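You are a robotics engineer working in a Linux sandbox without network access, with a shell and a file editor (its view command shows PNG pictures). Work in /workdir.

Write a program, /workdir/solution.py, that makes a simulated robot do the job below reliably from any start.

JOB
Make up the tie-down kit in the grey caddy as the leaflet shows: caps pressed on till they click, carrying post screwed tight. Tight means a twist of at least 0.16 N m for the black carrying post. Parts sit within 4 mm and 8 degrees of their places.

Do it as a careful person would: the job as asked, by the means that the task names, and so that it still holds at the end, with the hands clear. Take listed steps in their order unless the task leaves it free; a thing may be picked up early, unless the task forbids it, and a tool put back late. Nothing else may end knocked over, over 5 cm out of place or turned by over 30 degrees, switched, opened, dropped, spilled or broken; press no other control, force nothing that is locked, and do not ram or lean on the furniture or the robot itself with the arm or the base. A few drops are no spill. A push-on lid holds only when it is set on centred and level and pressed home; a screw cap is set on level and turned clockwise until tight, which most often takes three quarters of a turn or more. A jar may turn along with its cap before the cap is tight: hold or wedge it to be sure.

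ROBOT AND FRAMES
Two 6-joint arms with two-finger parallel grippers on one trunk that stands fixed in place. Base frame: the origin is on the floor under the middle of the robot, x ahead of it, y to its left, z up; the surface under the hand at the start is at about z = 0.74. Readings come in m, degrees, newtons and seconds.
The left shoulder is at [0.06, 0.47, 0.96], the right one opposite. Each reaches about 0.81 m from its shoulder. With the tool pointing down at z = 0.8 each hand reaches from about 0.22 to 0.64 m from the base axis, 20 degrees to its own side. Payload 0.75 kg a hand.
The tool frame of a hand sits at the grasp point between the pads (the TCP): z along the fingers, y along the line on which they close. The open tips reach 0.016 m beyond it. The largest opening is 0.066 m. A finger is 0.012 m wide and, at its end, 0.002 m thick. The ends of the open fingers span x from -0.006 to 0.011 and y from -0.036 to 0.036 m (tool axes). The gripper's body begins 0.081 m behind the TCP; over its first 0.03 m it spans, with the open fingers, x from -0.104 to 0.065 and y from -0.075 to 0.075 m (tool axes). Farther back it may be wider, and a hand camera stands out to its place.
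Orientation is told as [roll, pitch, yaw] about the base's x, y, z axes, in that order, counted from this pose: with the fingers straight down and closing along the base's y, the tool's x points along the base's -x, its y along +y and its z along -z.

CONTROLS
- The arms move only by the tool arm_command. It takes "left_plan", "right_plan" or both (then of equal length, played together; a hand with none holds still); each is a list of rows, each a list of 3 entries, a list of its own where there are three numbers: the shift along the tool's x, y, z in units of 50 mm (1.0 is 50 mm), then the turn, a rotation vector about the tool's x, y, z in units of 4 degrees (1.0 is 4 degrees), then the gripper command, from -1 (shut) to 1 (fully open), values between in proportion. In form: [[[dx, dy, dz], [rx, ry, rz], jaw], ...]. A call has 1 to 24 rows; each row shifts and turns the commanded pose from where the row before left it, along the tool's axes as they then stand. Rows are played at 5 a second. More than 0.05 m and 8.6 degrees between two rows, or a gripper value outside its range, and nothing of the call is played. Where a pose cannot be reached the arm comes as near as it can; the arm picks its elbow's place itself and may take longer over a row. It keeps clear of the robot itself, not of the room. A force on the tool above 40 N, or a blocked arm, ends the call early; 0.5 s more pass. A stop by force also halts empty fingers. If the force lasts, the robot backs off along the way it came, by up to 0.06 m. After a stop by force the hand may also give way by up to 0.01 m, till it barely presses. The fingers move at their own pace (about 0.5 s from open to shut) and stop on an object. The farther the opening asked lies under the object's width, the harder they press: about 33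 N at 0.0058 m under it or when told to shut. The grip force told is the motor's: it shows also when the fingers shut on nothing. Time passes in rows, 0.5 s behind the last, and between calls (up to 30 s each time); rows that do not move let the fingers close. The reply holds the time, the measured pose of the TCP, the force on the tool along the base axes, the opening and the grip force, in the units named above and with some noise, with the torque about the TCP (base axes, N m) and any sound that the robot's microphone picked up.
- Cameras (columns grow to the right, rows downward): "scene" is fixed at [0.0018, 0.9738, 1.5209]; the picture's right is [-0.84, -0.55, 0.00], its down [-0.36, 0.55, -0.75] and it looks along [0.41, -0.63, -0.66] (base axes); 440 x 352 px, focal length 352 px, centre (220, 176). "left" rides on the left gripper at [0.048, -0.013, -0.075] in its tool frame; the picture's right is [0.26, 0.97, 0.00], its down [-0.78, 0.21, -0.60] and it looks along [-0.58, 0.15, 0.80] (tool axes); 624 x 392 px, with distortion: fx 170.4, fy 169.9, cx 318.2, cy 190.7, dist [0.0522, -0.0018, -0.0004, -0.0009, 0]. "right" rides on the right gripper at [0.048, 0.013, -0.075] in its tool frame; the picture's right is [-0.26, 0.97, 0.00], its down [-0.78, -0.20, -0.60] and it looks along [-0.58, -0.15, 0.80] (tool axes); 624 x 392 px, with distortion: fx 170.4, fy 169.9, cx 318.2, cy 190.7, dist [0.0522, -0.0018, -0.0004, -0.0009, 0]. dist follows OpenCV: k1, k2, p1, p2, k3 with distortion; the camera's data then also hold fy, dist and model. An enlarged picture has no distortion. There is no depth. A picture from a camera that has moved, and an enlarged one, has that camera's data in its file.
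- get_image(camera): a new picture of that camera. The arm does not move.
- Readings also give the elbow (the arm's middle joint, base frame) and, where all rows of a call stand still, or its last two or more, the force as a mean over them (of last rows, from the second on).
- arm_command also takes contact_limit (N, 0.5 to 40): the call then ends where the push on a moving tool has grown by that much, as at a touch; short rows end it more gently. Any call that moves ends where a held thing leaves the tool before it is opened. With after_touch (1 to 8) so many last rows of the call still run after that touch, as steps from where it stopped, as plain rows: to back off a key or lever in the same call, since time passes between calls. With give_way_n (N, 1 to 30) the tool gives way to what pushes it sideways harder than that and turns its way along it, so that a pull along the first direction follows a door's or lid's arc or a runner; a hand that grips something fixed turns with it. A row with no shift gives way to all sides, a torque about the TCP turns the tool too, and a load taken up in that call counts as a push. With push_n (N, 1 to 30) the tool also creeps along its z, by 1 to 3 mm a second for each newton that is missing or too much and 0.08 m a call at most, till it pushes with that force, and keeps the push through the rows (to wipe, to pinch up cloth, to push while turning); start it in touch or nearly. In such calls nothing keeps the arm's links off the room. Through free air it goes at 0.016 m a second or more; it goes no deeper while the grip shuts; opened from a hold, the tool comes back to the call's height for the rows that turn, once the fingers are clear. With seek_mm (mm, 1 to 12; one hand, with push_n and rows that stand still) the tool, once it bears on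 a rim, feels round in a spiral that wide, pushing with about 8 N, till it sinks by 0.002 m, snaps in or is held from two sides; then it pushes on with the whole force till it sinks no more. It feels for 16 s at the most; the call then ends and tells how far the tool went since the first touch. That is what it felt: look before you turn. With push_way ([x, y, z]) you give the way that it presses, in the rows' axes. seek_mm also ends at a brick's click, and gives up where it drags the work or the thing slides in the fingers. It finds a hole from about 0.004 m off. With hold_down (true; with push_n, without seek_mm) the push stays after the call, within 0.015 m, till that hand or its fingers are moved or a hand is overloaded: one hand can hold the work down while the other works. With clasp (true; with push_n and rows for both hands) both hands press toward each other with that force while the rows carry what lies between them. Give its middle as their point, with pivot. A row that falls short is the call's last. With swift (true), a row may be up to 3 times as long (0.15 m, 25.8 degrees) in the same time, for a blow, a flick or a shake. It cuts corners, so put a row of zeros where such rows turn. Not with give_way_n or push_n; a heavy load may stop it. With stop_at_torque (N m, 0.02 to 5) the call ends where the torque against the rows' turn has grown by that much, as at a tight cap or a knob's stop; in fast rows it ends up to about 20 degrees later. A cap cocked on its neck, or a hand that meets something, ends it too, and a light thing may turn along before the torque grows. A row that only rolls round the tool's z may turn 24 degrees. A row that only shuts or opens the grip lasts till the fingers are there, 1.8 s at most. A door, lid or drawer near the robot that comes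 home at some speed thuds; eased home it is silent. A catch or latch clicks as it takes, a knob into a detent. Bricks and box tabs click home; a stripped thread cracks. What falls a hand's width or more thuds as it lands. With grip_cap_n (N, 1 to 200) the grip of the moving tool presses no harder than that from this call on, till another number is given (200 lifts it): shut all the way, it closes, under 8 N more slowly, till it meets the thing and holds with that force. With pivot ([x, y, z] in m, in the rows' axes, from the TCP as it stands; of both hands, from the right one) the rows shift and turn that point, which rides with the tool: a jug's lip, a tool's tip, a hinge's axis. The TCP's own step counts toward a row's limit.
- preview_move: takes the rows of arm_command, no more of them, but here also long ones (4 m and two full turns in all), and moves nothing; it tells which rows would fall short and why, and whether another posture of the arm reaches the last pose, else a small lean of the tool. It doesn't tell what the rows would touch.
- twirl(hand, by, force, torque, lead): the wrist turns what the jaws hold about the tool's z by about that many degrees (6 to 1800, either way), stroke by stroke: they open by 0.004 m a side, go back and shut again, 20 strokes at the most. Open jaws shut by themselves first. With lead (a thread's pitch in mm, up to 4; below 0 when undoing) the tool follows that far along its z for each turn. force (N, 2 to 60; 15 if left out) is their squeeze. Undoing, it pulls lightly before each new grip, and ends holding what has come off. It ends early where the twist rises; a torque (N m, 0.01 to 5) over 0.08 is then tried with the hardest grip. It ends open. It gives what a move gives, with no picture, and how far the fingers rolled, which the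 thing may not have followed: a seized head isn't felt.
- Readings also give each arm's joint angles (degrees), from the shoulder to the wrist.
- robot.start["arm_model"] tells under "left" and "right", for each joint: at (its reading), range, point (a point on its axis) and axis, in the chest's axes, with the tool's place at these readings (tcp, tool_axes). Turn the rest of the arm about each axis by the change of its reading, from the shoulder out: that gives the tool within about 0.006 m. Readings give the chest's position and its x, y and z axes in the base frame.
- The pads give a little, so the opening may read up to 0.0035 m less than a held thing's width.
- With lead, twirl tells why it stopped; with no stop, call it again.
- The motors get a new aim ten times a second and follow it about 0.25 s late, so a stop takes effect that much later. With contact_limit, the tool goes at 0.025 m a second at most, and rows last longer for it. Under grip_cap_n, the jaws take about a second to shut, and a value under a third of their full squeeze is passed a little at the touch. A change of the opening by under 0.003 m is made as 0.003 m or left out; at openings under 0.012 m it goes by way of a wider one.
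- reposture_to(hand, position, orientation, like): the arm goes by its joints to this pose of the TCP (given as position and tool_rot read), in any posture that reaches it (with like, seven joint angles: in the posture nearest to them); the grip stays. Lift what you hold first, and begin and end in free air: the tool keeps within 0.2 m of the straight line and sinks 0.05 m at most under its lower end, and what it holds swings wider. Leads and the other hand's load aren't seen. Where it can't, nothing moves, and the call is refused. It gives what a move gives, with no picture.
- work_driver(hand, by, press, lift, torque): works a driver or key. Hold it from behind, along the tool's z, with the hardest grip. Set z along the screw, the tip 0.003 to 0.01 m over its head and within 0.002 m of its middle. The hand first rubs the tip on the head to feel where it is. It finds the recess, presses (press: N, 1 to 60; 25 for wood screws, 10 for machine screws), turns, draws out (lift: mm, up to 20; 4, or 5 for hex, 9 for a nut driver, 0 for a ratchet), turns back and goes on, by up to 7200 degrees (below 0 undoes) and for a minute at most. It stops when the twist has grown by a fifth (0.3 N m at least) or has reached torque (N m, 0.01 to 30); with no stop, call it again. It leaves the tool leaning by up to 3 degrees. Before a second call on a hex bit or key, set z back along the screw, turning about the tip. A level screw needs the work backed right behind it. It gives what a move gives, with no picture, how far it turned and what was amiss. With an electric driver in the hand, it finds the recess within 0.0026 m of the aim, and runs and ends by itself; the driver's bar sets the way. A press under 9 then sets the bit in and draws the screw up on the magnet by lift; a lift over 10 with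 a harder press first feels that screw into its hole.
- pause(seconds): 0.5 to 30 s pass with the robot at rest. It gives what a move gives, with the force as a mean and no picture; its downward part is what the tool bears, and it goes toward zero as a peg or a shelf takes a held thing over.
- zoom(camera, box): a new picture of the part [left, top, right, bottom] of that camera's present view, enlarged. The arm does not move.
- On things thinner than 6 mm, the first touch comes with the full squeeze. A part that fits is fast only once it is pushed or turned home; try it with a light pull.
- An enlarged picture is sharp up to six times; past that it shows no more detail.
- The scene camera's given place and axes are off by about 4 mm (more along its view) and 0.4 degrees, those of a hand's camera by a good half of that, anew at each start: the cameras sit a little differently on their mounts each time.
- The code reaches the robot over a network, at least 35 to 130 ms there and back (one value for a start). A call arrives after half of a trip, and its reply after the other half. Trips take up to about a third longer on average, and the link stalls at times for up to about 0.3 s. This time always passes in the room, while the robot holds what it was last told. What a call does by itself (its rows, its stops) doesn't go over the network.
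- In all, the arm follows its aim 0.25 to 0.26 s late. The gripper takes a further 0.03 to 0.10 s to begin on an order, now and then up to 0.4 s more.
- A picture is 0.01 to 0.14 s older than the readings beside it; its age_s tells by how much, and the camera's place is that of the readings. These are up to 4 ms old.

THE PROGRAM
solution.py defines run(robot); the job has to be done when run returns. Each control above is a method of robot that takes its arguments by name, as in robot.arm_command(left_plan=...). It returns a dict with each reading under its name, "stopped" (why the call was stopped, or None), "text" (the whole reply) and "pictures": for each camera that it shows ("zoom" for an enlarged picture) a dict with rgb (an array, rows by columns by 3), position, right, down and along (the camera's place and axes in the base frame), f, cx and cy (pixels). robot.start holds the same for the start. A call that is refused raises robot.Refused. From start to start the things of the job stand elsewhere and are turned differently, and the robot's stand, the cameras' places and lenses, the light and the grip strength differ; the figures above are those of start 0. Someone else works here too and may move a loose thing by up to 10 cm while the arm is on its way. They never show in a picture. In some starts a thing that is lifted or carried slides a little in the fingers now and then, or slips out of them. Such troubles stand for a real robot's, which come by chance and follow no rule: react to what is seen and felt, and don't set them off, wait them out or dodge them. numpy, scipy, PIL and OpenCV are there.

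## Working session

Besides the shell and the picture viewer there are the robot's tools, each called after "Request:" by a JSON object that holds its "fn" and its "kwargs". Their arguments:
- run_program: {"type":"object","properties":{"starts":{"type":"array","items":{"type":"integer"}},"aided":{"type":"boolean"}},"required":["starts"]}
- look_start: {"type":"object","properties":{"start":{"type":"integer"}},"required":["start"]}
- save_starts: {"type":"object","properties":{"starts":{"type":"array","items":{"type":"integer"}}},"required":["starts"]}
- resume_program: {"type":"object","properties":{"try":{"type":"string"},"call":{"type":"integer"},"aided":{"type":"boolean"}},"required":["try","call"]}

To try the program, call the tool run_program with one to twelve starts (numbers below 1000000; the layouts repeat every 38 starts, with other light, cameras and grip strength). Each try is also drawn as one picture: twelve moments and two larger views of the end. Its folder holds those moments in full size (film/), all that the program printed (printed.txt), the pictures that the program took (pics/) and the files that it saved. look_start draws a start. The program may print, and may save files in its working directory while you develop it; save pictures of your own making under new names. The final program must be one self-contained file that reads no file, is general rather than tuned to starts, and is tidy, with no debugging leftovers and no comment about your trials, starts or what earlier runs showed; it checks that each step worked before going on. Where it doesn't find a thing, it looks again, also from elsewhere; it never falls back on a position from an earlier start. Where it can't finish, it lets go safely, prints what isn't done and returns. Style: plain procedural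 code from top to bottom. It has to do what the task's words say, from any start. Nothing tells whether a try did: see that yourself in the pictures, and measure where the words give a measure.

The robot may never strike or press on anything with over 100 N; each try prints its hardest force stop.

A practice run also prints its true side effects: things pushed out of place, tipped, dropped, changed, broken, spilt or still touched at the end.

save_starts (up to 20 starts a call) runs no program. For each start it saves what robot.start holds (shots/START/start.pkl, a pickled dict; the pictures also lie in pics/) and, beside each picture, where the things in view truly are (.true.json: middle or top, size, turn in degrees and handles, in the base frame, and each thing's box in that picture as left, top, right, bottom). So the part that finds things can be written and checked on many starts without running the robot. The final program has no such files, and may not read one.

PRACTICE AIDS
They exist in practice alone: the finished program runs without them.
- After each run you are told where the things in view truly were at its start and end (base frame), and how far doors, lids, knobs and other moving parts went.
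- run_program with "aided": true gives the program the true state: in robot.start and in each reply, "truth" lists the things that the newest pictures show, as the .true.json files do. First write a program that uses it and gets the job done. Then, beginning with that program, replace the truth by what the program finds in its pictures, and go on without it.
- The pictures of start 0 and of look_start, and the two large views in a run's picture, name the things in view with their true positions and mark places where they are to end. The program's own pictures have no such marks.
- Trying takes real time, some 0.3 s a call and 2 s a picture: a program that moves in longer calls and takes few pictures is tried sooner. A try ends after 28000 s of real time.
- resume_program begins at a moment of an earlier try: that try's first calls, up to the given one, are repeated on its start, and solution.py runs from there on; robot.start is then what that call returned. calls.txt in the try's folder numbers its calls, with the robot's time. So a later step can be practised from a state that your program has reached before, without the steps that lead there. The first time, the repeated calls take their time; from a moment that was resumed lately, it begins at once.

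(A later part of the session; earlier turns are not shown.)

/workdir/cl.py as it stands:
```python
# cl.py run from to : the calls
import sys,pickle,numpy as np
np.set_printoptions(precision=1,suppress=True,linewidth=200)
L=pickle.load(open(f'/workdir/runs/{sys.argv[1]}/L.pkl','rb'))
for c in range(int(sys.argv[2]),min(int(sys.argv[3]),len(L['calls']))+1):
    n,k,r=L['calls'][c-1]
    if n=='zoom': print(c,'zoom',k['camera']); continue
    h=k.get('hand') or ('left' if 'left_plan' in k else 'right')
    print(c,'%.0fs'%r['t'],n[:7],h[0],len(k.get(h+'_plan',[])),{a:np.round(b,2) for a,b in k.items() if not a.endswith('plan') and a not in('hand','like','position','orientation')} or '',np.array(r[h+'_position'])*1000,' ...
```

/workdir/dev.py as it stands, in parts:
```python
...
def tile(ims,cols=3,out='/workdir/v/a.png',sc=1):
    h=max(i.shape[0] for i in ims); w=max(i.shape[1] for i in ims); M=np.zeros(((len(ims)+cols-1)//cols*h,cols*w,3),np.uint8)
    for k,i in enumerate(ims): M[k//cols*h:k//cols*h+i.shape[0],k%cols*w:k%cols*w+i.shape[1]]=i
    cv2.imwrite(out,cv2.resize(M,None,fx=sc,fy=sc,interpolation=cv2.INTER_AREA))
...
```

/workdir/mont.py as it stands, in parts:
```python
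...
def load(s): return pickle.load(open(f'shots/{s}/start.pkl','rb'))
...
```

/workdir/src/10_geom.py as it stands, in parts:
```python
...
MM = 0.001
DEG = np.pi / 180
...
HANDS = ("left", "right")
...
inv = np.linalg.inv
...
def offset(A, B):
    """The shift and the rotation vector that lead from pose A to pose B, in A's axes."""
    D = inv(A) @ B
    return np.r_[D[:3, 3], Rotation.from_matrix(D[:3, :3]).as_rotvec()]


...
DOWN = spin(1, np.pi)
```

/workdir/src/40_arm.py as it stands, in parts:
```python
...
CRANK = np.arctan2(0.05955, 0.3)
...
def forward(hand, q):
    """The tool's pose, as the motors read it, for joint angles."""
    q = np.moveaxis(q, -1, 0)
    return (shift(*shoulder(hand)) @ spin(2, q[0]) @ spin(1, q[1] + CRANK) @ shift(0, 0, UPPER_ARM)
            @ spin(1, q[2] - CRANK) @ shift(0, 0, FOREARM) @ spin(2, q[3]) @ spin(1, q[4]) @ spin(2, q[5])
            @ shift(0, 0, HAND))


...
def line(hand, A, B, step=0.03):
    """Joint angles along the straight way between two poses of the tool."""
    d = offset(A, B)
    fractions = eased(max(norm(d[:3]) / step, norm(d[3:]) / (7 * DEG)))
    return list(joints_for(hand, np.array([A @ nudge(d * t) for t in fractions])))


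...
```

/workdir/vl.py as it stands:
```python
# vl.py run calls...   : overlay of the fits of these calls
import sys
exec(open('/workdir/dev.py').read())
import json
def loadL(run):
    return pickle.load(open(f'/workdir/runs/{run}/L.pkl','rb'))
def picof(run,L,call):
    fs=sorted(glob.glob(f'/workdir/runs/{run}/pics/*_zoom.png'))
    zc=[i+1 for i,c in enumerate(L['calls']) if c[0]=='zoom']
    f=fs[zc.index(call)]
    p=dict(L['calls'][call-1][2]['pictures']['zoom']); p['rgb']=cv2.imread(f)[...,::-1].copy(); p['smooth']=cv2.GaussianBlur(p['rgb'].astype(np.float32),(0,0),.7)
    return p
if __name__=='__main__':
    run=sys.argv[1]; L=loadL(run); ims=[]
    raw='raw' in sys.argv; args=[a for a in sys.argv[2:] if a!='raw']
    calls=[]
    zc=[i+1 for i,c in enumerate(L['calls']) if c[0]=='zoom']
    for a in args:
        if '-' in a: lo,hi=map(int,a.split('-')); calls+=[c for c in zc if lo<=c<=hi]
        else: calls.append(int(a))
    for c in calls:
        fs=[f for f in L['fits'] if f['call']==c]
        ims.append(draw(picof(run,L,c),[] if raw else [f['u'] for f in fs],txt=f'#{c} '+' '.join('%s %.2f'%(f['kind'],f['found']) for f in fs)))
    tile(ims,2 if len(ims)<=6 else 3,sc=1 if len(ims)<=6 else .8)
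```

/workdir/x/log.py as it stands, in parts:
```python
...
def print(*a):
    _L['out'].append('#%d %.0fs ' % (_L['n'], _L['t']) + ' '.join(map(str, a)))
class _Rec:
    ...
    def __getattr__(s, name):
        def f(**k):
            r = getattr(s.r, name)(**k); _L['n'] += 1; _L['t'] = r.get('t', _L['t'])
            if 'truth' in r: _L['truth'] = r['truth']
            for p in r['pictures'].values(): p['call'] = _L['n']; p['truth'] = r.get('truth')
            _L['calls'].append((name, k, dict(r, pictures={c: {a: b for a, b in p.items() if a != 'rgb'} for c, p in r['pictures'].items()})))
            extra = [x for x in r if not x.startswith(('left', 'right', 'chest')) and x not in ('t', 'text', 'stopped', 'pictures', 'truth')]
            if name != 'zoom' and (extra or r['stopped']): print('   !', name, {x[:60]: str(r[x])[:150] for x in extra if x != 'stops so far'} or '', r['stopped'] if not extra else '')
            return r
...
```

```bash
cd /workdir && for s in 14 7; do echo == $s; cut -c1-170 runs/012_start$s/out.txt | grep '^#' | sed -n 4,30p; done; echo == 3;  cut -c1-170 runs/012_start3/out.txt | grep -v plan | sed -n 4,200p | awk '{k=$3$4$5$6$7; if(k!=p)print; p=k}' | head -90
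```

```text
== 14
#69 76s   plan cap [575.8 672.6 747.2] cost 0.2 left w30 tilt 10 stop None
#74 106s   plan cap [575.6 671.5 747.2] cost 0.2 left w30 tilt 10 stop None
#92 125s cap: 1.3 mm aside, 2.5 mm above, 0.1 degrees off its seat
#93 128s    ! arm_command {'heard': 'snap'} 
#98 135s the cap didn't click
#112 154s the caddy wasn't found
#126 173s the caddy wasn't found
#140 193s the caddy wasn't found
#154 212s the caddy wasn't found
#168 232s the caddy wasn't found
#171 238s    ! arm_command {'heard': 'thud', 'stopped in row 14 (left hand)': 'the held thing left the tool; the commanded pose is now the measured one'} 
#171 238s Traceback (most recent call last):
== 7
#69 74s   plan cap [546.9 716.7 747.2] cost 0.1 left w30 tilt 1 stop None
#74 103s   plan cap [546.6 715.1 747.2] cost 0.1 left w30 tilt 1 stop None
#92 124s cap: 0.4 mm aside, 2.4 mm above, 0.4 degrees off its seat
#97 133s    ! arm_command {'heard': 'snap'} 
#98 134s the cap didn't click
#107 147s   plan cap [444.3 517.7 747.2] cost 0.0 left w30 tilt 1 stop None
#110 155s   plan cap [445.  512.1 747.2] cost 0.0 left w30 tilt 1 stop None
#128 175s    held moved [ 1.7 -0.2 -2.2  0.1  0.1 -0.1] [0.6, 0.56, 0.59, 0.62, 0.56, 0.55, 0.57, 0.62]
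#128 175s cap: 0.5 mm aside, 19.6 mm above, 0.8 degrees off its seat
#138 183s cap: 1.7 mm aside, 18.0 mm above, 1.1 degrees off its seat
#144 189s    ! arm_command {'stopped in row 3 (left hand)': 'the force on the tool passed its limit at 43 N (the readings are from after the stop); the commanded pose is 
#144 189s the left arm was stopped: stopped in row 3 (left hand): the force on the tool passed its limit at 43 N (the readings are from after the stop); the commanded pos
#145 190s    ! reposture_to  
#146 192s    ! arm_command  
#147 194s    ! arm_command  
#148 194s    ! arm_command  
#150 198s    ! arm_command  
#151 199s    ! arm_command  
#153 206s    ! arm_command  
#154 206s    ! arm_command  
#156 208s    ! arm_command  
#157 209s    ! arm_command  
#158 211s    ! arm_command  
#159 214s    ! arm_command  
#159 214s   plan cap [364.   20.  747.2] cost 0.1 left w30 tilt 1 stop None
#160 216s    ! arm_command  
#161 216s    ! arm_command  
== 3
#93 132s cap: 1.4 mm aside, 1.5 mm above, 0.1 degrees off its seat
#94 135s    ! arm_command {'heard': 'snap'} 
#99 143s the cap didn't click
#108 158s    ! arm_command {'stopped in row 13 (left hand)': 'the force on the tool passed its limit at 41 N (the readings are from after the stop); the commanded pose is
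#108 158s the left arm was stopped: stopped in row 13 (left hand): the force on the tool passed its limit at 41 N (the readings are from after the stop); the commanded po
#109 158s    ! reposture_to  
#110 161s    ! arm_command  
#112 164s    ! arm_command {'heard': 'thud'} 
#113 164s    ! arm_command  
#123 178s the caddy wasn't found
#124 180s    ! reposture_to  
#125 181s    ! arm_command  
#138 200s the caddy wasn't found
#139 202s    ! reposture_to  
#140 203s    ! arm_command  
#156 233s the cap isn't where it was
#157 234s    ! reposture_to  
#158 235s    ! arm_command  
#188 273s cap: 0.2 mm aside, 1.8 mm above, 0.0 degrees off its seat
#189 276s    ! arm_command {'heard': 'snap'} 
#190 277s    ! reposture_to  
#191 279s    ! arm_command  
#192 280s    ! reposture_to  
#193 283s    ! arm_command  
#194 284s    ! reposture_to  
#194 284s the cap didn't click
#195 284s    ! reposture_to  
#196 286s    ! arm_command  
#197 289s    ! arm_command {'heard': 'pop, thud'} 
#198 290s    ! arm_command  
#205 303s    held moved [ 1.1  0.2 -2.1  1.5 -4.   0.1] [0.92]
#206 304s    ! arm_command  
#231 338s cap: 0.8 mm aside, 16.7 mm above, 0.4 degrees off its seat
#232 339s    ! arm_command  
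#241 346s cap: 0.6 mm aside, 16.5 mm above, 0.3 degrees off its seat
#242 348s    ! arm_command  
#245 350s    held moved [ 1.8  0.3 -3.2  0.1 10.1 -0.1] [0.58, 0.61, 0.56, 0.56, 0.55, 0.68, 0.51, 0.35]
#246 351s    ! arm_command  
#252 357s cap: 0.9 mm aside, 1.4 mm above, 0.8 degrees off its seat
#253 360s    ! arm_command  
#254 360s    ! reposture_to  
#255 363s    ! arm_command  
#256 364s    ! reposture_to  
#257 366s    ! arm_command  
#258 367s    ! reposture_to  
#258 367s the cap didn't click
#259 368s    ! reposture_to  
#260 370s    ! arm_command  
#302 428s survey [360.1 327.4 179.8] blue(371,688|0.68) blue(563,508|0.71) buckle(338,-321|0.83) buckle(547,-148|0.74) buckle(489,-74|0.72) buckle(317,108|0.56) buckle(35
#302 428s    left [ 0.3  2.6  3.3 -0.   0.   0.2 -1.6 -1.8  0.8  2.   0.2 -1.  -0.2  0.3  0. ] [ 1.4 -0.5  0.5]
#302 428s    right [-0.3 -2.6 -0.5  0.3 -0.  -0.4 -0.7 -0.1 -2.5 -0.3 -1.3  0.3 -0.1  0.4 -0.1] [ 0.2 -1.2 -1.5]
#302 428s no cap is in sight
#303 449s    ! reposture_to  
#304 450s    ! arm_command  
```

```bash
cd /workdir && sed -i "s/if name != 'zoom' and (extra or r\['stopped'\]):/extra = [x for x in extra if x != 'stops so far']\n            if name != 'zoom' and (extra or r['stopped']):/" x/log.py && cut -c1-230 runs/012_start3/out.txt | grep -vE '! [a-z_]+ *$' | grep -vE 'survey|   left|   right|no cap' | awk -F'[# ]' '$2>305' | awk '{k=$3$4$5$6$7; if(k!=p)print; p=k}' | head -70; python3 cl.py 012_start7 91 99 | cut -c1-170
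```

```text
#487 746s   plan guard [569.6 616.4 762.5] cost 0.1 left w4 tilt 1 stop None
#490 755s   plan guard [568.5 615.7 762.5] cost 0.1 left w4 tilt 1 stop None
#493 759s the guard isn't where it was
#502 771s   plan guard [568.9 614.6 762.5] cost 0.1 left w4 tilt 1 stop None
#505 775s   plan guard [568.6 616.2 762.5] cost 0.1 left w4 tilt 1 stop None
#508 778s   plan guard [568.3 615.5 762.5] cost 0.1 left w4 tilt 1 stop None
#511 782s the guard isn't where it was
#520 794s   plan guard [569.  614.6 762.5] cost 0.1 left w4 tilt 1 stop None
#523 798s   plan guard [568.6 615.9 762.5] cost 0.1 left w4 tilt 1 stop None
#544 824s    ! arm_command {'stopped in row 3 (left hand)': 'the force on the tool passed its limit at 40 N (the readings are from after the stop); the commanded pose is now the measured one'} 
#544 824s the left arm was stopped: stopped in row 3 (left hand): the force on the tool passed its limit at 40 N (the readings are from after the stop); the commanded pose is now the measured one
#555 843s    held moved [-0.9 -0.   0.6 -1.4 16.5 -0.5] [0.23, 0.23, 0.2, 0.46, 0.21, 0.85, 0.19, 0.49]
#558 846s the caddy isn't where it was
#569 864s    held moved [-1.3 -0.1 -3.5  0.5  1.2 -0. ] [0.92]
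#573 870s   plan guard [244.  164.  762.5] cost 0.1 left w4 tilt 1 stop None
#576 875s the guard isn't where it was
#585 888s   plan guard [397.9 454.  762.5] cost 0.2 left w4 tilt 1 stop None
#589 904s   plan guard [398.2 453.3 762.5] cost 0.1 left w4 tilt 1 stop None
#609 933s guard: 2.1 mm aside, 14.1 mm above, 2.4 degrees off its seat
#613 937s    held moved [-0.4  1.2  0.4 -4.3 -0.   0.4] [0.89]
#619 942s guard: 1.3 mm aside, 23.3 mm above, 1.2 degrees off its seat
#623 946s    held moved [ 2.5 -1.1 -1.8  2.1  4.5 -0.2] [0.66, 0.71, 0.78, 0.73, 0.63, 0.67, 0.58, 0.75]
#629 952s guard: 4.4 mm aside, 27.0 mm above, 0.7 degrees off its seat
#630 953s the guard didn't go onto its seat
#641 972s    held moved [-2.8  1.5  0.2 -3.8 -5.5  1. ] [0.84]
#645 978s   plan guard [400.  144.  762.5] cost 0.0 left w4 tilt 1 stop None
#648 981s   plan guard [407.5 137.3 762.5] cost 0.0 left w4 tilt 1 stop None
#671 1005s guard: 4.4 mm aside, 18.1 mm above, 1.4 degrees off its seat
#675 1008s    held moved [-1.2  0.6 -0.5 -0.9 -4.9 -0.2] [0.71, 0.63, 0.74, 0.51, 0.74, 0.52, 0.74, 0.53]
#678 1011s    held moved [ 1.  -0.7  0.7  1.9  3.6 -0.1] [0.88]
#683 1015s    held moved [ 0.5 -0.2 -2.7 -2.1 -0.7  0.7] [0.68, 0.6, 0.78, 0.65, 0.76, 0.57, 0.76, 0.36]
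#683 1015s guard: 7.2 mm aside, 20.4 mm above, 2.4 degrees off its seat
#690 1020s    held moved [ 1.7 -1.   1.1  2.9  4.5 -0.1] [0.82]
#696 1026s    held moved [-1.4  0.4 -1.  -1.5 -5.1  0.8] [0.69, 0.68, 0.73, 0.7, 0.7, 0.54, 0.8, 0.39]
#696 1026s guard: 9.7 mm aside, 20.5 mm above, 6.5 degrees off its seat
#697 1028s the guard didn't go onto its seat
#711 1047s    held moved [ 1.5 -1.   1.1  2.9  4.6  0.1] [0.86]
#717 1052s guard: 2.4 mm aside, 18.7 mm above, 0.3 degrees off its seat
#721 1056s    held moved [ 1.6 -0.8  0.4  2.9  3.9 -0.5] [0.72, 0.72, 0.75, 0.71, 0.73, 0.64, 0.69, 0.7]
#725 1059s    held moved [ 2.1 -0.7 -1.2  0.7  5.  -0.2] [0.64, 0.6, 0.66, 0.66, 0.62, 0.65, 0.6, 0.52]
#725 1059s guard: 4.0 mm aside, 18.0 mm above, 4.3 degrees off its seat
#729 1063s    held moved [ 0.5 -1.3 -1.1  4.1 -1.8 -0.1] [0.64, 0.62, 0.6, 0.6, 0.65, 0.45, 0.63, 0.55]
#733 1066s    held moved [-1.7 -0.9  1.   1.  -4.7  0.3] [0.64, 0.6, 0.65, 0.47, 0.67, 0.44, 0.59, 0.36]
#733 1066s guard: 6.9 mm aside, 16.9 mm above, 5.6 degrees off its seat
#734 1068s the guard didn't go onto its seat
#745 1086s    held moved [ 3.5  0.6  0.5 -1.7 14.7  1.8] [0.06, 0.04, 0.07, 0.06, 0.08, 0.15, 0.05, 0.06]
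#749 1093s   plan guard [540.  156.  762.5] cost 0.2 left w4 tilt 10 stop None
#752 1096s   plan guard [550.1 152.1 762.5] cost 0.2 left w4 tilt 10 stop None
#764 1111s    held moved [ 1.1 -0.6 -2.2  0.4  0.8  0.4] [0.88]
#769 1116s guard: 0.9 mm aside, 2.6 mm above, 1.2 degrees off its seat
#773 1122s    let go: found 0.81 1.7 mm aside, -1.4 mm above, 1.1 degrees
#773 1122s   plan guard [214.3 188.5 762.5] cost 0.0 left w4 tilt 1 stop None
#776 1128s   plan guard [211.2 183.1 762.5] cost 0.0 left w4 tilt 1 stop None
#782 1136s the grip missed the guard
#791 1147s   plan guard [259.1 459.4 762.5] cost 0.9 left w4 tilt 1 stop None
#795 1159s the guard isn't where it was
#804 1174s   plan guard [359.2 220.3 762.5] cost 0.2 left w4 tilt 1 stop None
#807 1179s the guard isn't where it was
#816 1192s   plan guard [244.2 163.5 762.5] cost 0.1 left w4 tilt 1 stop None
#819 1200s   plan guard [243.7 164.8 762.5] cost 0.1 left w4 tilt 1 stop None
#838 1224s guard: 2.2 mm aside, 1.3 mm above, 3.2 degrees off its seat
#842 1229s    let go: found 0.80 1.1 mm aside, -0.9 mm above, 1.7 degrees
#842 1229s   plan guard [260.3 459.2 762.5] cost 0.7 left w4 tilt 1 stop None
#845 1234s the guard isn't where it was
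#854 1246s   plan guard [291.5 511.  762.5] cost 2.0 left w4 tilt 1 stop None
#857 1254s the guard isn't where it was
#867 1270s   plan guard [310.5 539.9 762.5] cost 2.1 left w4 tilt 10 stop None
#871 1278s the guard isn't where it was
#880 1291s   plan guard [325.5 509.5 762.5] cost 0.8 left w4 tilt 1 stop None
#883 1295s the guard isn't where it was
91 124s arm_com l 1  [494.1 188.8 816.2] F [-0.7, 0.9, 6.4] Tz 0.02 gap 28.9 26.1 
92 zoom left
93 126s arm_com l 10 {'push_n': np.int64(15), 'push_way': array([-0.,  0.,  1.])} [495.5 187.5 814.3] F [-6.2, 3.0, 15.4] Tz 0.01 gap 28.9 25.9 
94 127s repostu l 0  [495.4 187.5 814.3] F [-3.0, 0.5, 12.6] Tz 0.01 gap 28.9 26.2 
95 130s arm_com l 10 {'push_n': np.int64(22), 'push_way': array([-0.,  0.,  1.])} [498.2 184.8 795.9] F [1.0, -0.7, 14.9] Tz 0.0 gap 25.0 26.2 
96 130s repostu l 0  [498.3 184.7 793.4] F [-0.5, 0.8, 7.5] Tz -0.01 gap 24.2 25.9 
97 133s arm_com l 10 {'push_n': np.int64(30), 'push_way': array([ 0., -0.,  1.])} [500.8 182.  763.4] F [-12.6, 8.6, 29.8] Tz 0.04 gap 16.4 26.3 
98 134s repostu l 0  [500.6 182.  763.7] F [-5.4, 2.9, 13.8] Tz -0.02 gap 16.4 25.9 
99 135s repostu l 0  [500.5 182.  763.7] F [-3.2, 2.2, 10.6] Tz 0.03 gap 16.4 25.9 
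```

```bash
cd /workdir && python3 vl.py 012_start3 90 490 493 511 532-543 597-613
```

```text
Traceback (most recent call last):
  File "/workdir/vl.py", line 23, in <module>
    ims.append(draw(picof(run,L,c),[] if raw else [f['u'] for f in fs],txt=f'#{c} '+' '.join('%s %.2f'%(f['kind'],f['found']) for f in fs)))
                    ~~~~~^^^^^^^^^
  File "/workdir/vl.py", line 10, in picof
    f=fs[zc.index(call)]
         ~~~~~~~~^^^^^^
ValueError: 90 is not in list
```

View /workdir/v/a.png

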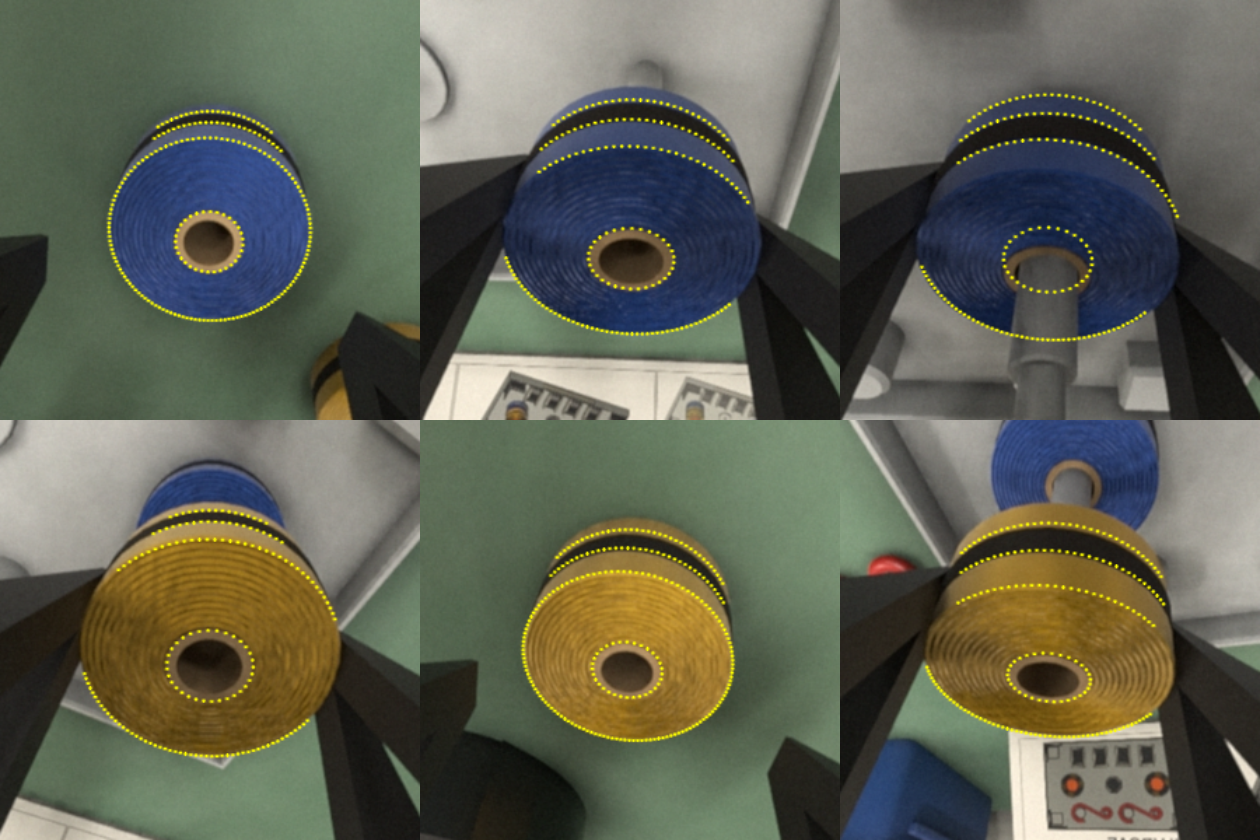

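```bash
cd /workdir && python3 - <<'E'
s=open('vl.py').read()
s=s.replace("else: calls.append(int(a))","else: calls.append(min(zc,key=lambda c:abs(c-int(a))))")
s=s.replace("    run=sys.argv[1];","    os.system('rm -f /workdir/v/a.png'); run=sys.argv[1];")
s=s.replace("        ims.append(draw","        fs=[max([f for f in fs if f['kind']==k],key=lambda f:f['found']) for k in dict.fromkeys(f['kind'] for f in fs)]\n        ims.append(draw")
s=s.replace("sc=1 if len(ims)<=6 else .8","sc=1 if len(ims)<=4 else .75").replace("2 if len(ims)<=6 else 3","2 if len(ims)<=4 else 3")
open('vl.py','w').write(s)
E
python3 vl.py 012_start3 90 490 493 511 532-543 597-613
```

```text
(no output)
```

View /workdir/v/a.png

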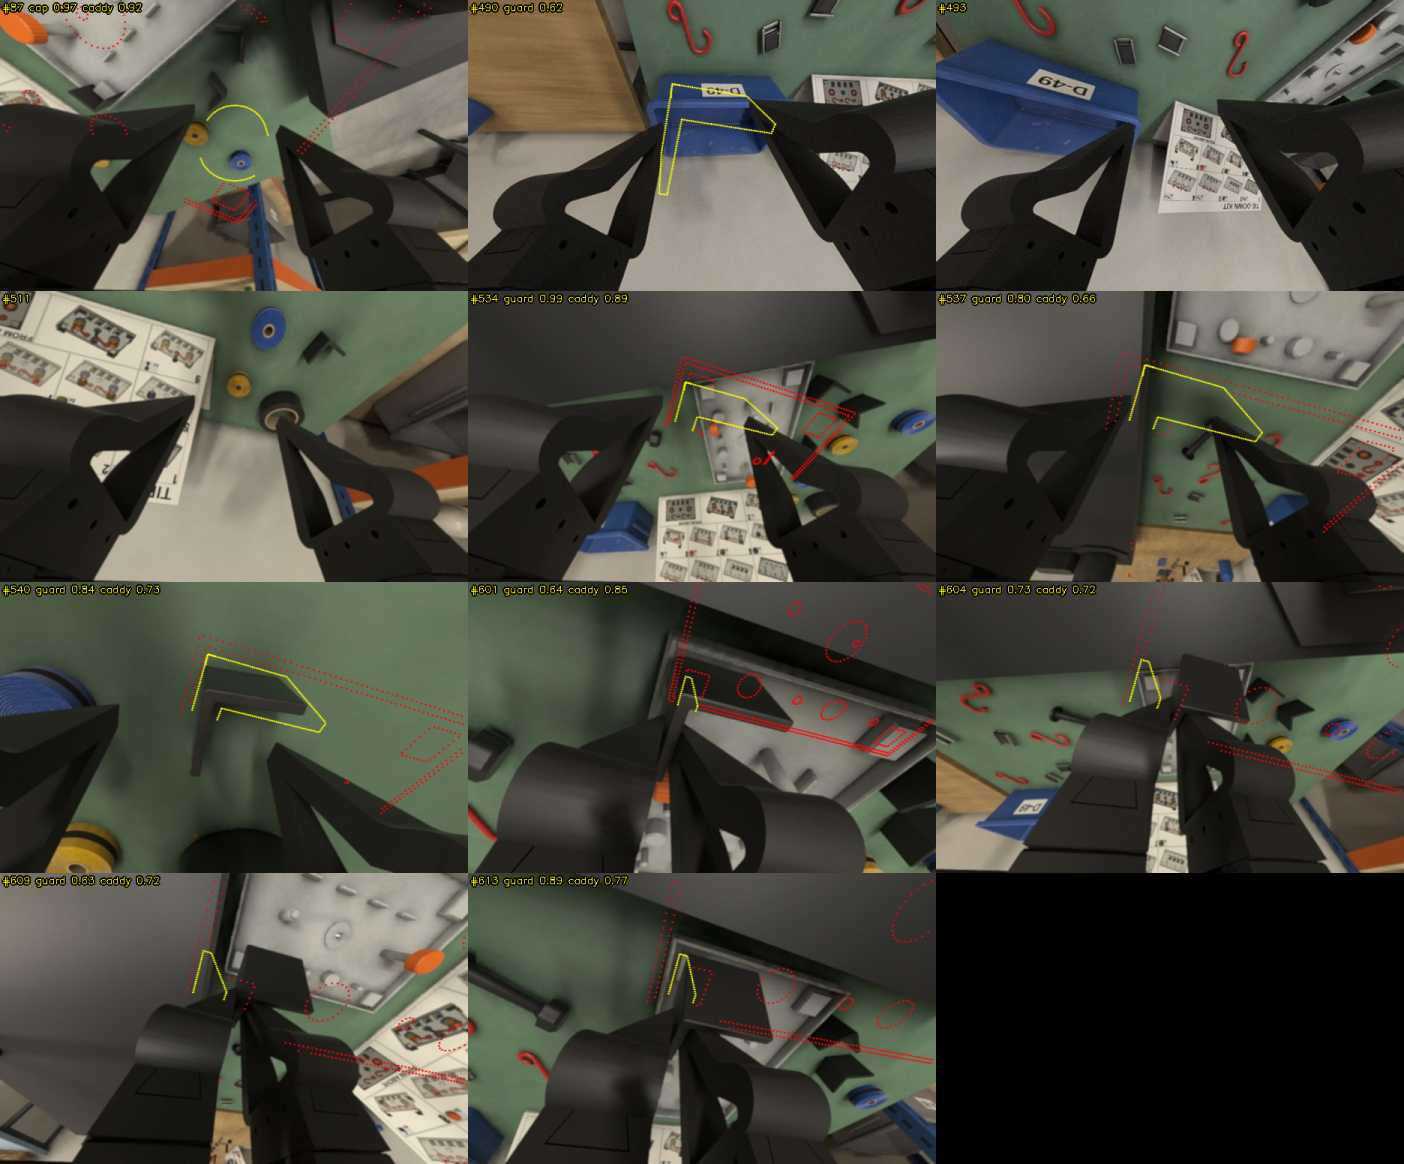

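```bash
cd /workdir && ls runs/012_start3/pics/*.png | wc -l; ls runs/012_start3/pics/*.png | xargs -n1 basename | tr '\n' ' ' | cut -c1-900; python3 - <<'E'
import pickle
L=pickle.load(open('/workdir/runs/012_start3/L.pkl','rb'))
zc=[i+1 for i,c in enumerate(L['calls']) if c[0]=='zoom']; print(len(zc),zc[:30],zc[-5:])
E
cat runs/012_start3/pics/$(ls runs/012_start3/pics | grep zoom.json | tail -1)
```

```text
243
000_left.png 000_right.png 000_scene.png 009_zoom.png 010_zoom.png 014_zoom.png 015_zoom.png 018_zoom.png 019_zoom.png 023_zoom.png 024_zoom.png 027_zoom.png 028_zoom.png 033_zoom.png 034_zoom.png 038_zoom.png 039_zoom.png 042_zoom.png 043_zoom.png 047_zoom.png 048_zoom.png 051_zoom.png 052_zoom.png 056_zoom.png 057_zoom.png 061_zoom.png 065_zoom.png 068_zoom.png 074_zoom.png 077_zoom.png 081_zoom.png 086_zoom.png 099_zoom.png 1000_zoom.png 1004_zoom.png 1010_zoom.png 1013_zoom.png 1019_zoom.png 1022_zoom.png 1028_zoom.png 1031_zoom.png 1037_zoom.png 103_zoom.png 1040_zoom.png 1046_zoom.png 1049_zoom.png 109_zoom.png 123_zoom.png 126_zoom.png 134_zoom.png 138_zoom.png 141_zoom.png 145_zoom.png 151_zoom.png 155_zoom.png 158_zoom.png 162_zoom.png 168_zoom.png 172_zoom.png 175_zoom.png 178_zoom.png 182_zoom.png 188_zoom.png 191_zoom.png 195_zoom.png 206_zoom.png 209_zoom.png 216_zoom.png 22
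240 [8, 9, 12, 13, 16, 17, 20, 21, 24, 25, 29, 30, 33, 34, 37, 38, 41, 42, 45, 46, 49, 50, 53, 56, 59, 63, 66, 69, 73, 84] [973, 979, 982, 988, 991]
{"position": [0.2964, 0.4956, 0.8886], "right": [-0.3698, 0.9208, 0.1239], "down": [0.8311, 0.2681, 0.4873], "along": [0.4154, 0.2832, -0.8643], "f": 296.6, "cx": 357.4, "cy": 266.8, "age_s": 0.118}
```

```bash
cd /workdir && sed -i "s|fs=sorted(glob.glob(f'/workdir/runs/{run}/pics/\*_zoom.png'))|fs=sorted(glob.glob(f'/workdir/runs/{run}/pics/*_zoom.png'),key=lambda f:int(os.path.basename(f).split('_')[0]))|" vl.py && python3 vl.py 012_start3 90 490 493 511 532-543 597-613
```

```text
(no output)
```

View /workdir/v/a.png

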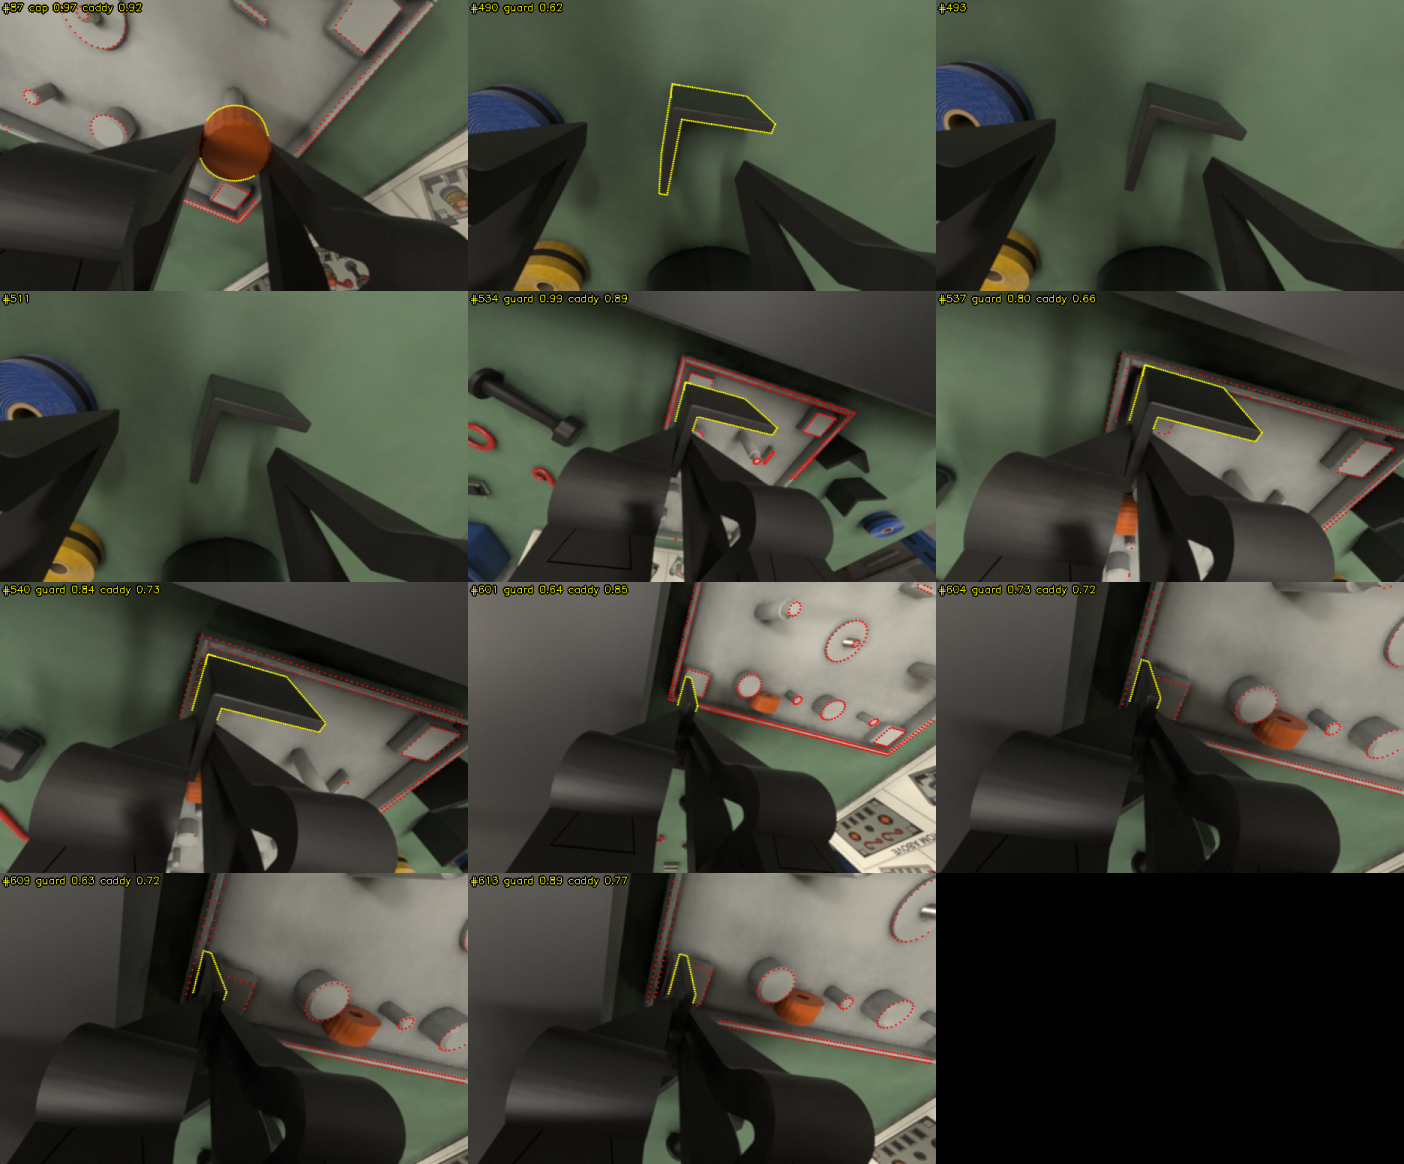

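```bash
cd /workdir && python3 cl.py 012_start3 535 544 | cut -c1-150; python3 cl.py 012_start3 604 609 | cut -c1-150; cat > /tmp/c3.py <<'E'
exec(open('/workdir/vl.py').read().split("if __name__")[0])
L=loadL('012_start3')
for c in (534,537,540,601,604,609):
    fs=[f for f in L['fits'] if f['call']==c]
    g=max([f for f in fs if f['kind']=='guard'],key=lambda f:f['found']); k=[f for f in fs if f['kind']=='caddy'][-1]
    R=inv(k['T'])@g['T']; H=g['mount']@g['T']
    tr=[t for t in (k['truth'] or []) if 'caddy' in t['name']]
    print(c,'in caddy',R[:3,3]/MM,Rotation.from_matrix(R[:3,:3]).as_euler('xyz',degrees=True),'held',inv(H)[:3,3]/MM,Rotation.from_matrix(inv(H)[:3,:3]@DOWN[:3,:3]).as_euler('xyz',degrees=True),'caddy',(k['C']@k['T'])[:3,3]/MM,[(t['centre'],t['yaw'],t['tilt']) for t in tr])
E
python3 /tmp/c3.py
```

```text
535 816s arm_com l 4  [232.  239.3 804. ] F [1.6, 1.5, 14.9] Tz -0.03 gap 4.0 33.1 
536 817s arm_com l 1  [232.1 239.2 803.8] F [2.5, 1.4, 14.1] Tz -0.05 gap 3.7 33.2 
537 zoom left
538 818s arm_com l 2  [232.3 234.4 817.2] F [3.9, -3.8, -1.2] Tz 0.01 gap 3.7 32.5 
539 819s arm_com l 1  [231.8 234.1 817.1] F [3.5, -3.8, -1.8] Tz 0.01 gap 3.7 33.0 
540 zoom left
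541 821s arm_com l 3  [232.3 237.  802. ] F [-3.7, 7.9, 21.4] Tz -0.04 gap 4.0 33.2 
542 822s arm_com l 2  [232.5 233.9 802.3] F [2.9, -2.9, -2.1] Tz -0.01 gap 3.7 33.3 
543 823s arm_com l 3  [236.5 234.1 795.1] F [6.2, 4.2, 22.5] Tz -0.04 gap 3.7 33.2 
544 824s arm_com l 3  [237.  234.1 794.6] F [2.1, -0.7, 1.8] Tz -0.02 gap 4.0 33.2 stopped in row 3 (left hand): the force on the tool passed its limi
604 zoom left
605 930s arm_com l 3  [207.4 255.  808.8] F [1.9, -1.2, 2.6] Tz 0.01 gap 3.7 32.7 
606 931s arm_com l 3  [208.  254.1 802.8] F [-4.3, 4.0, 32.4] Tz 0.04 gap 3.7 33.2 
607 932s arm_com l 4  [208.2 253.8 802.6] F [-4.0, 4.2, 34.1] Tz 0.04 gap 3.7 32.5 
608 933s arm_com l 1  [208.2 253.6 802.5] F [-4.5, 3.3, 34.3] Tz 0.05 gap 3.7 32.7 
609 zoom left
534 in caddy [132.64  74.86  95.8 ] [2.14 0.73 0.89] held [-6.36 20.75 43.04] [  0.8    0.2  179.67] caddy [359.3  326.46 739.78] [([0.357, 0.327, 0.775], -180.0, 0)]
537 in caddy [136.75  67.19  25.09] [-1.85 -4.95 -0.23] held [-5.26 20.84 43.24] [  0.33  -3.49 179.98] caddy [358.65 325.93 741.05] [([0.357, 0.327, 0.775], -180.0, 0)]
540 in caddy [134.56  74.04  37.44] [ 1.17 -0.37  0.23] held [-5.48 20.54 42.49] [   1.23   -4.21 -179.98] caddy [358.47 324.92 740.53] [([0.357, 0.327, 0.775], -180.0, 0)]
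601 in caddy [134.21  73.33  97.57] [ 1.02 -0.27 -0.35] held [19.53  0.43 40.3 ] [ 0.06  0.87 90.42] caddy [360.15 328.36 740.42] [([0.356, 0.328, 0.775], -179.0, 0)]
604 in caddy [136.31  73.83  34.82] [ 0.11 -2.52  0.57] held [19.97 -0.54 43.17] [ 3.14  0.32 90.96] caddy [360.12 327.32 740.  ] [([0.356, 0.328, 0.775], -179.0, 0)]
609 in caddy [135.8   73.37  24.89] [ 0.8  -1.81  0.91] held [19.5   0.17 40.02] [ 5.21  0.15 89.86] caddy [360.38 326.86 740.12] [([0.356, 0.328, 0.775], -179.0, 0)]
```

```bash
cd /workdir && cat > lagfit.py <<'E'
exec(open('/workdir/vl.py').read().split("if __name__")[0])
def jac(h,q):
    T=forward(h,q); R=T[:3,:3]
    J=np.array([offset(T,forward(h,q+d)) for d in np.eye(6)*1e-6]).T/1e-6
    return np.vstack([R@J[:3],R@J[3:]])
def data(runs):
    D=[]
    for run in runs:
        L=loadL(run)
        for g in L['lag']:
            r=L['calls'][g['call']-1][2]; h=g['h']
            W=np.r_[r[h+'_force'],r[h+'_ft_torque']]
            D.append(dict(g,run=run,tau=jac(h,g['q']).T@W,W=W))
    return D
def feats(q):
    T=forward('left',q); 
    u=np.sin(q[1]+CRANK); f=np.sin(q[1]+q[2])
    J=jac('left',q); p=T[:3,3]
    # gravity torque of a point mass on the hand: z-velocity of points along the tool
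    def zvel(off): return (J[:3]+np.cross(J[3:].T,T[:3,:3]@off).T)[2]
    return u,f,zvel(np.array([0,0,-.1])),zvel(np.array([0,0,-.2])),zvel(np.array([.05,0,-.1]))
if __name__=='__main__':
    import sys
    for run in sys.argv[1:]:
        D=data([run])
        for h in HANDS:
            E=[d for d in D if d['h']==h]
            if len(E)<40: continue
            print(run,h,len(E))
            for j in range(6):
                y=np.array([(d['q']-d['aim'])[j]/DEG for d in E]); F=[feats(d['q']) for d in E]
                A=np.array([[d['tau'][j],1,f[2][j],f[3][j],f[4][j],f[0]*(j==1)] for d,f in zip(E,F)])
                w=np.ones(len(y))
                for _ in range(8):
                    c=np.linalg.solve((A.T*w)@A+1e-5*np.eye(6),(A.T*w)@y); r=y-A@c; w=1/(1+(r/.1)**2)
                way=np.array([np.sign((d['goal']-d['q0'])[j]) if abs((d['goal']-d['q0'])[j])>1*DEG and abs((d['goal']-d['before'])[j])>0 and np.sign((d['goal']-d['before'])[j])==np.sign((d['goal']-d['q0'])[j]) else 0 for d in E])
                print('  j%d'%j,c,'mad %.3f'%np.median(np.abs(r)),' tau-',np.percentile(A[way<0,0],[16,50,84]),'tau+',np.percentile(A[way>0,0],[16,50,84]),' lag-',np.percentile(y[way<0],[16,50,84]),'lag+',np.percentile(y[way>0],[16,50,84]))
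E
python3 lagfit.py 012_start3 011_start14 012_start7
```

```text
012_start3 left 613
  j0 [0.17 0.02 0.   0.   0.   0.  ] mad 0.106  tau- [-0.12  0.08  0.25] tau+ [-0.27 -0.11  0.05]  lag- [0.06 0.19 0.35] lag+ [-0.4  -0.15  0.04]
  j1 [ 0.16 -0.39  1.69 -2.42 -1.24 -0.25] mad 0.281  tau- [-0.17  0.62  1.46] tau+ [-1.01  0.06  0.63]  lag- [1.28 1.68 2.75] lag+ [-0.28  0.02  0.28]
  j2 [ 0.24 -0.31  0.77 -3.65  0.49  0.  ] mad 0.182  tau- [0.82 1.73 2.22] tau+ [-1.95 -1.46 -0.79]  lag- [0.54 0.78 1.01] lag+ [-0.39 -0.17  0.09]
  j3 [0.09 0.02 0.97 0.   0.51 0.  ] mad 0.098  tau- [-0.13 -0.03  0.08] tau+ [-0.03  0.06  0.16]  lag- [-0.02  0.16  0.45] lag+ [-0.31 -0.11  0.1 ]
  j4 [ 0.02  0.16  1.26 -0.   -3.04  0.  ] mad 0.222  tau- [-0.94 -0.04  0.82] tau+ [-0.45 -0.01  1.26]  lag- [0.03 0.27 0.62] lag+ [-0.48 -0.22  0.05]
  j5 [ 4.12  0.01  0.    0.   17.99  0.  ] mad 0.205  tau- [-0.02  0.01  0.04] tau+ [-0.03 -0.01  0.02]  lag- [0.04 0.33 0.56] lag+ [-0.62 -0.3  -0.05]
012_start3 right 74
  j0 [ 0.26 -0.19 -0.   -0.   -0.    0.  ] mad 0.236  tau- [-0.01  0.07  0.14] tau+ [-0.25 -0.14  0.09]  lag- [-0.24  0.08  0.31] lag+ [-0.67 -0.51 -0.16]
  j1 [ 0.14 33.71 23.48 50.92 37.83 35.83] mad 0.197  tau- [-0.16 -0.09  0.09] tau+ [-0.53  0.65  0.91]  lag- [1.72 1.88 2.15] lag+ [0.26 0.77 0.98]
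  j2 [ 0.17  0.4  -6.2   4.61  1.87  0.  ] mad 0.236  tau- [1.96 2.2  2.35] tau+ [-1.65 -1.34 -0.76]  lag- [0.37 0.9  1.21] lag+ [-0.25  0.16  0.47]Traceback (most recent call last):
  File "/workdir/lagfit.py", line 37, in <module>
    print('  j%d'%j,c,'mad %.3f'%np.median(np.abs(r)),' tau-',np.percentile(A[way<0,0],[16,50,84]),'tau+',np.percentile(A[way>0,0],[16,50,84]),' lag-',np.percentile(y[way<0],[16,50,84]),'lag+',np.percentile(y[way>0],[16,50,84]))
                                                              ~~~~~~~~~~~~~^^^^^^^^^^^^^^^^^^^^^^^
    return _quantile_unchecked(
        a, q, axis, out, overwrite_input, method, keepdims, weights)
    return _ureduce(a,
                    func=_quantile_ureduce_func,
    ...<5 lines>...
                    overwrite_input=overwrite_input,
                    method=method)
    r = func(a, **kwargs)
    result = _quantile(arr,
                       quantiles=q,
    ...<2 lines>...
                       out=out,
                       weights=wgt)
    slices_having_nans = np.isnan(arr[-1, ...])
                                  ~~~^^^^^^^^^
IndexError: index -1 is out of bounds for axis 0 with size 0
```

```bash
cd /workdir && cat > /tmp/l2.py <<'E'
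exec(open('/workdir/lagfit.py').read().split("if __name__=='__main__':\n    import sys")[0])
import matplotlib; matplotlib.use('Agg'); import matplotlib.pyplot as plt
runs=['011_start0','011_start14','012_start3','012_start7']
fig,ax=plt.subplots(4,4,figsize=(15,11))
for i,run in enumerate(runs):
    E=[d for d in data([run]) if d['h']=='left' and d['F'][2]<6]
    for k,j in enumerate((1,2,3,4)):
        X=[];Y=[];C=[];S=[]
        for d in E:
            dq=(d['goal']-d['q0'])[j]/DEG; last=(d['goal']-d['before'])[j]
            if abs(dq)<.3 or last==0: continue
            f=feats(d['q']); X.append(f[2][j] ); Y.append((d['q']-d['aim'])[j]/DEG); C.append('r' if last>0 else 'b'); S.append(4 if abs(dq)<2 else 14 if abs(dq)<8 else 40)
        ax[i,k].scatter(X,Y,c=C,s=S,alpha=.5); ax[i,k].set_title(f'{run} j{j}',fontsize=9); ax[i,k].grid()
plt.tight_layout(); plt.savefig('/workdir/v/a.png',dpi=90)
E
rm -f v/a.png; python3 /tmp/l2.py
```

```text
Traceback (most recent call last):
  File "/tmp/l2.py", line 2, in <module>
    import matplotlib; matplotlib.use('Agg'); import matplotlib.pyplot as plt
    ^^^^^^^^^^^^^^^^^
ModuleNotFoundError: No module named 'matplotlib'
```

View /workdir/v/a.png

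```text
The path /workdir/v/a.png does not exist. Please provide a valid path.
```

```bash
cd /workdir && cat > plot.py <<'E'
import numpy as np,cv2
def scatter(X,Y,C=None,S=None,title='',w=360,h=230,yr=None):
    im=np.full((h,w,3),255,np.uint8); X=np.array(X,float);Y=np.array(Y,float)
    if not len(X): return im
    x0,x1=X.min(),X.max()+1e-9; y0,y1=yr or (Y.min(),Y.max()+1e-9)
    px=lambda x:int(35+(x-x0)/(x1-x0)*(w-45)); py=lambda y:int(h-18-(y-y0)/(y1-y0)*(h-36))
    for y in np.linspace(y0,y1,7): cv2.line(im,(35,py(y)),(w,py(y)),(220,)*3); cv2.putText(im,'%.2g'%y,(0,py(y)+4),0,.35,(0,0,0))
    for x in np.linspace(x0,x1,5): cv2.putText(im,'%.2f'%x,(px(x)-18,h-4),0,.35,(0,0,0))
    for i in range(len(X)): cv2.circle(im,(px(X[i]),py(Y[i])),S[i] if S else 2,C[i] if C else (0,0,0),1,cv2.LINE_AA)
    cv2.putText(im,title,(40,11),0,.4,(0,0,0)); return im
E
cat > /tmp/l2.py <<'E'
exec(open('/workdir/lagfit.py').read().split("if __name__=='__main__':\n    import sys")[0]); exec(open('/workdir/plot.py').read())
runs=['011_start0','011_start14','012_start3','012_start7']; ims=[]
for i,run in enumerate(runs):
    E=[d for d in data([run]) if d['h']=='left' and d['F'][2]<6]
    for k,j in enumerate((1,2,3,4)):
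        X=[];Y=[];C=[];S=[]
        for d in E:
            dq=(d['goal']-d['q0'])[j]/DEG; last=(d['goal']-d['before'])[j]
            if abs(dq)<.3 or last==0: continue
            f=feats(d['q']); X.append(f[2][j] ); Y.append((d['q']-d['aim'])[j]/DEG); C.append((0,0,255) if last>0 else (255,0,0)); S.append(1 if abs(dq)<2 else 2 if abs(dq)<8 else 4)
        ims.append(scatter(X,Y,C,S,f'{run} j{j}',yr=(-1.5,4.5) if j==1 else (-1.5,1.5)))
tile(ims,4)
E
rm -f v/a.png; python3 /tmp/l2.py
```

```text
(no output)
```

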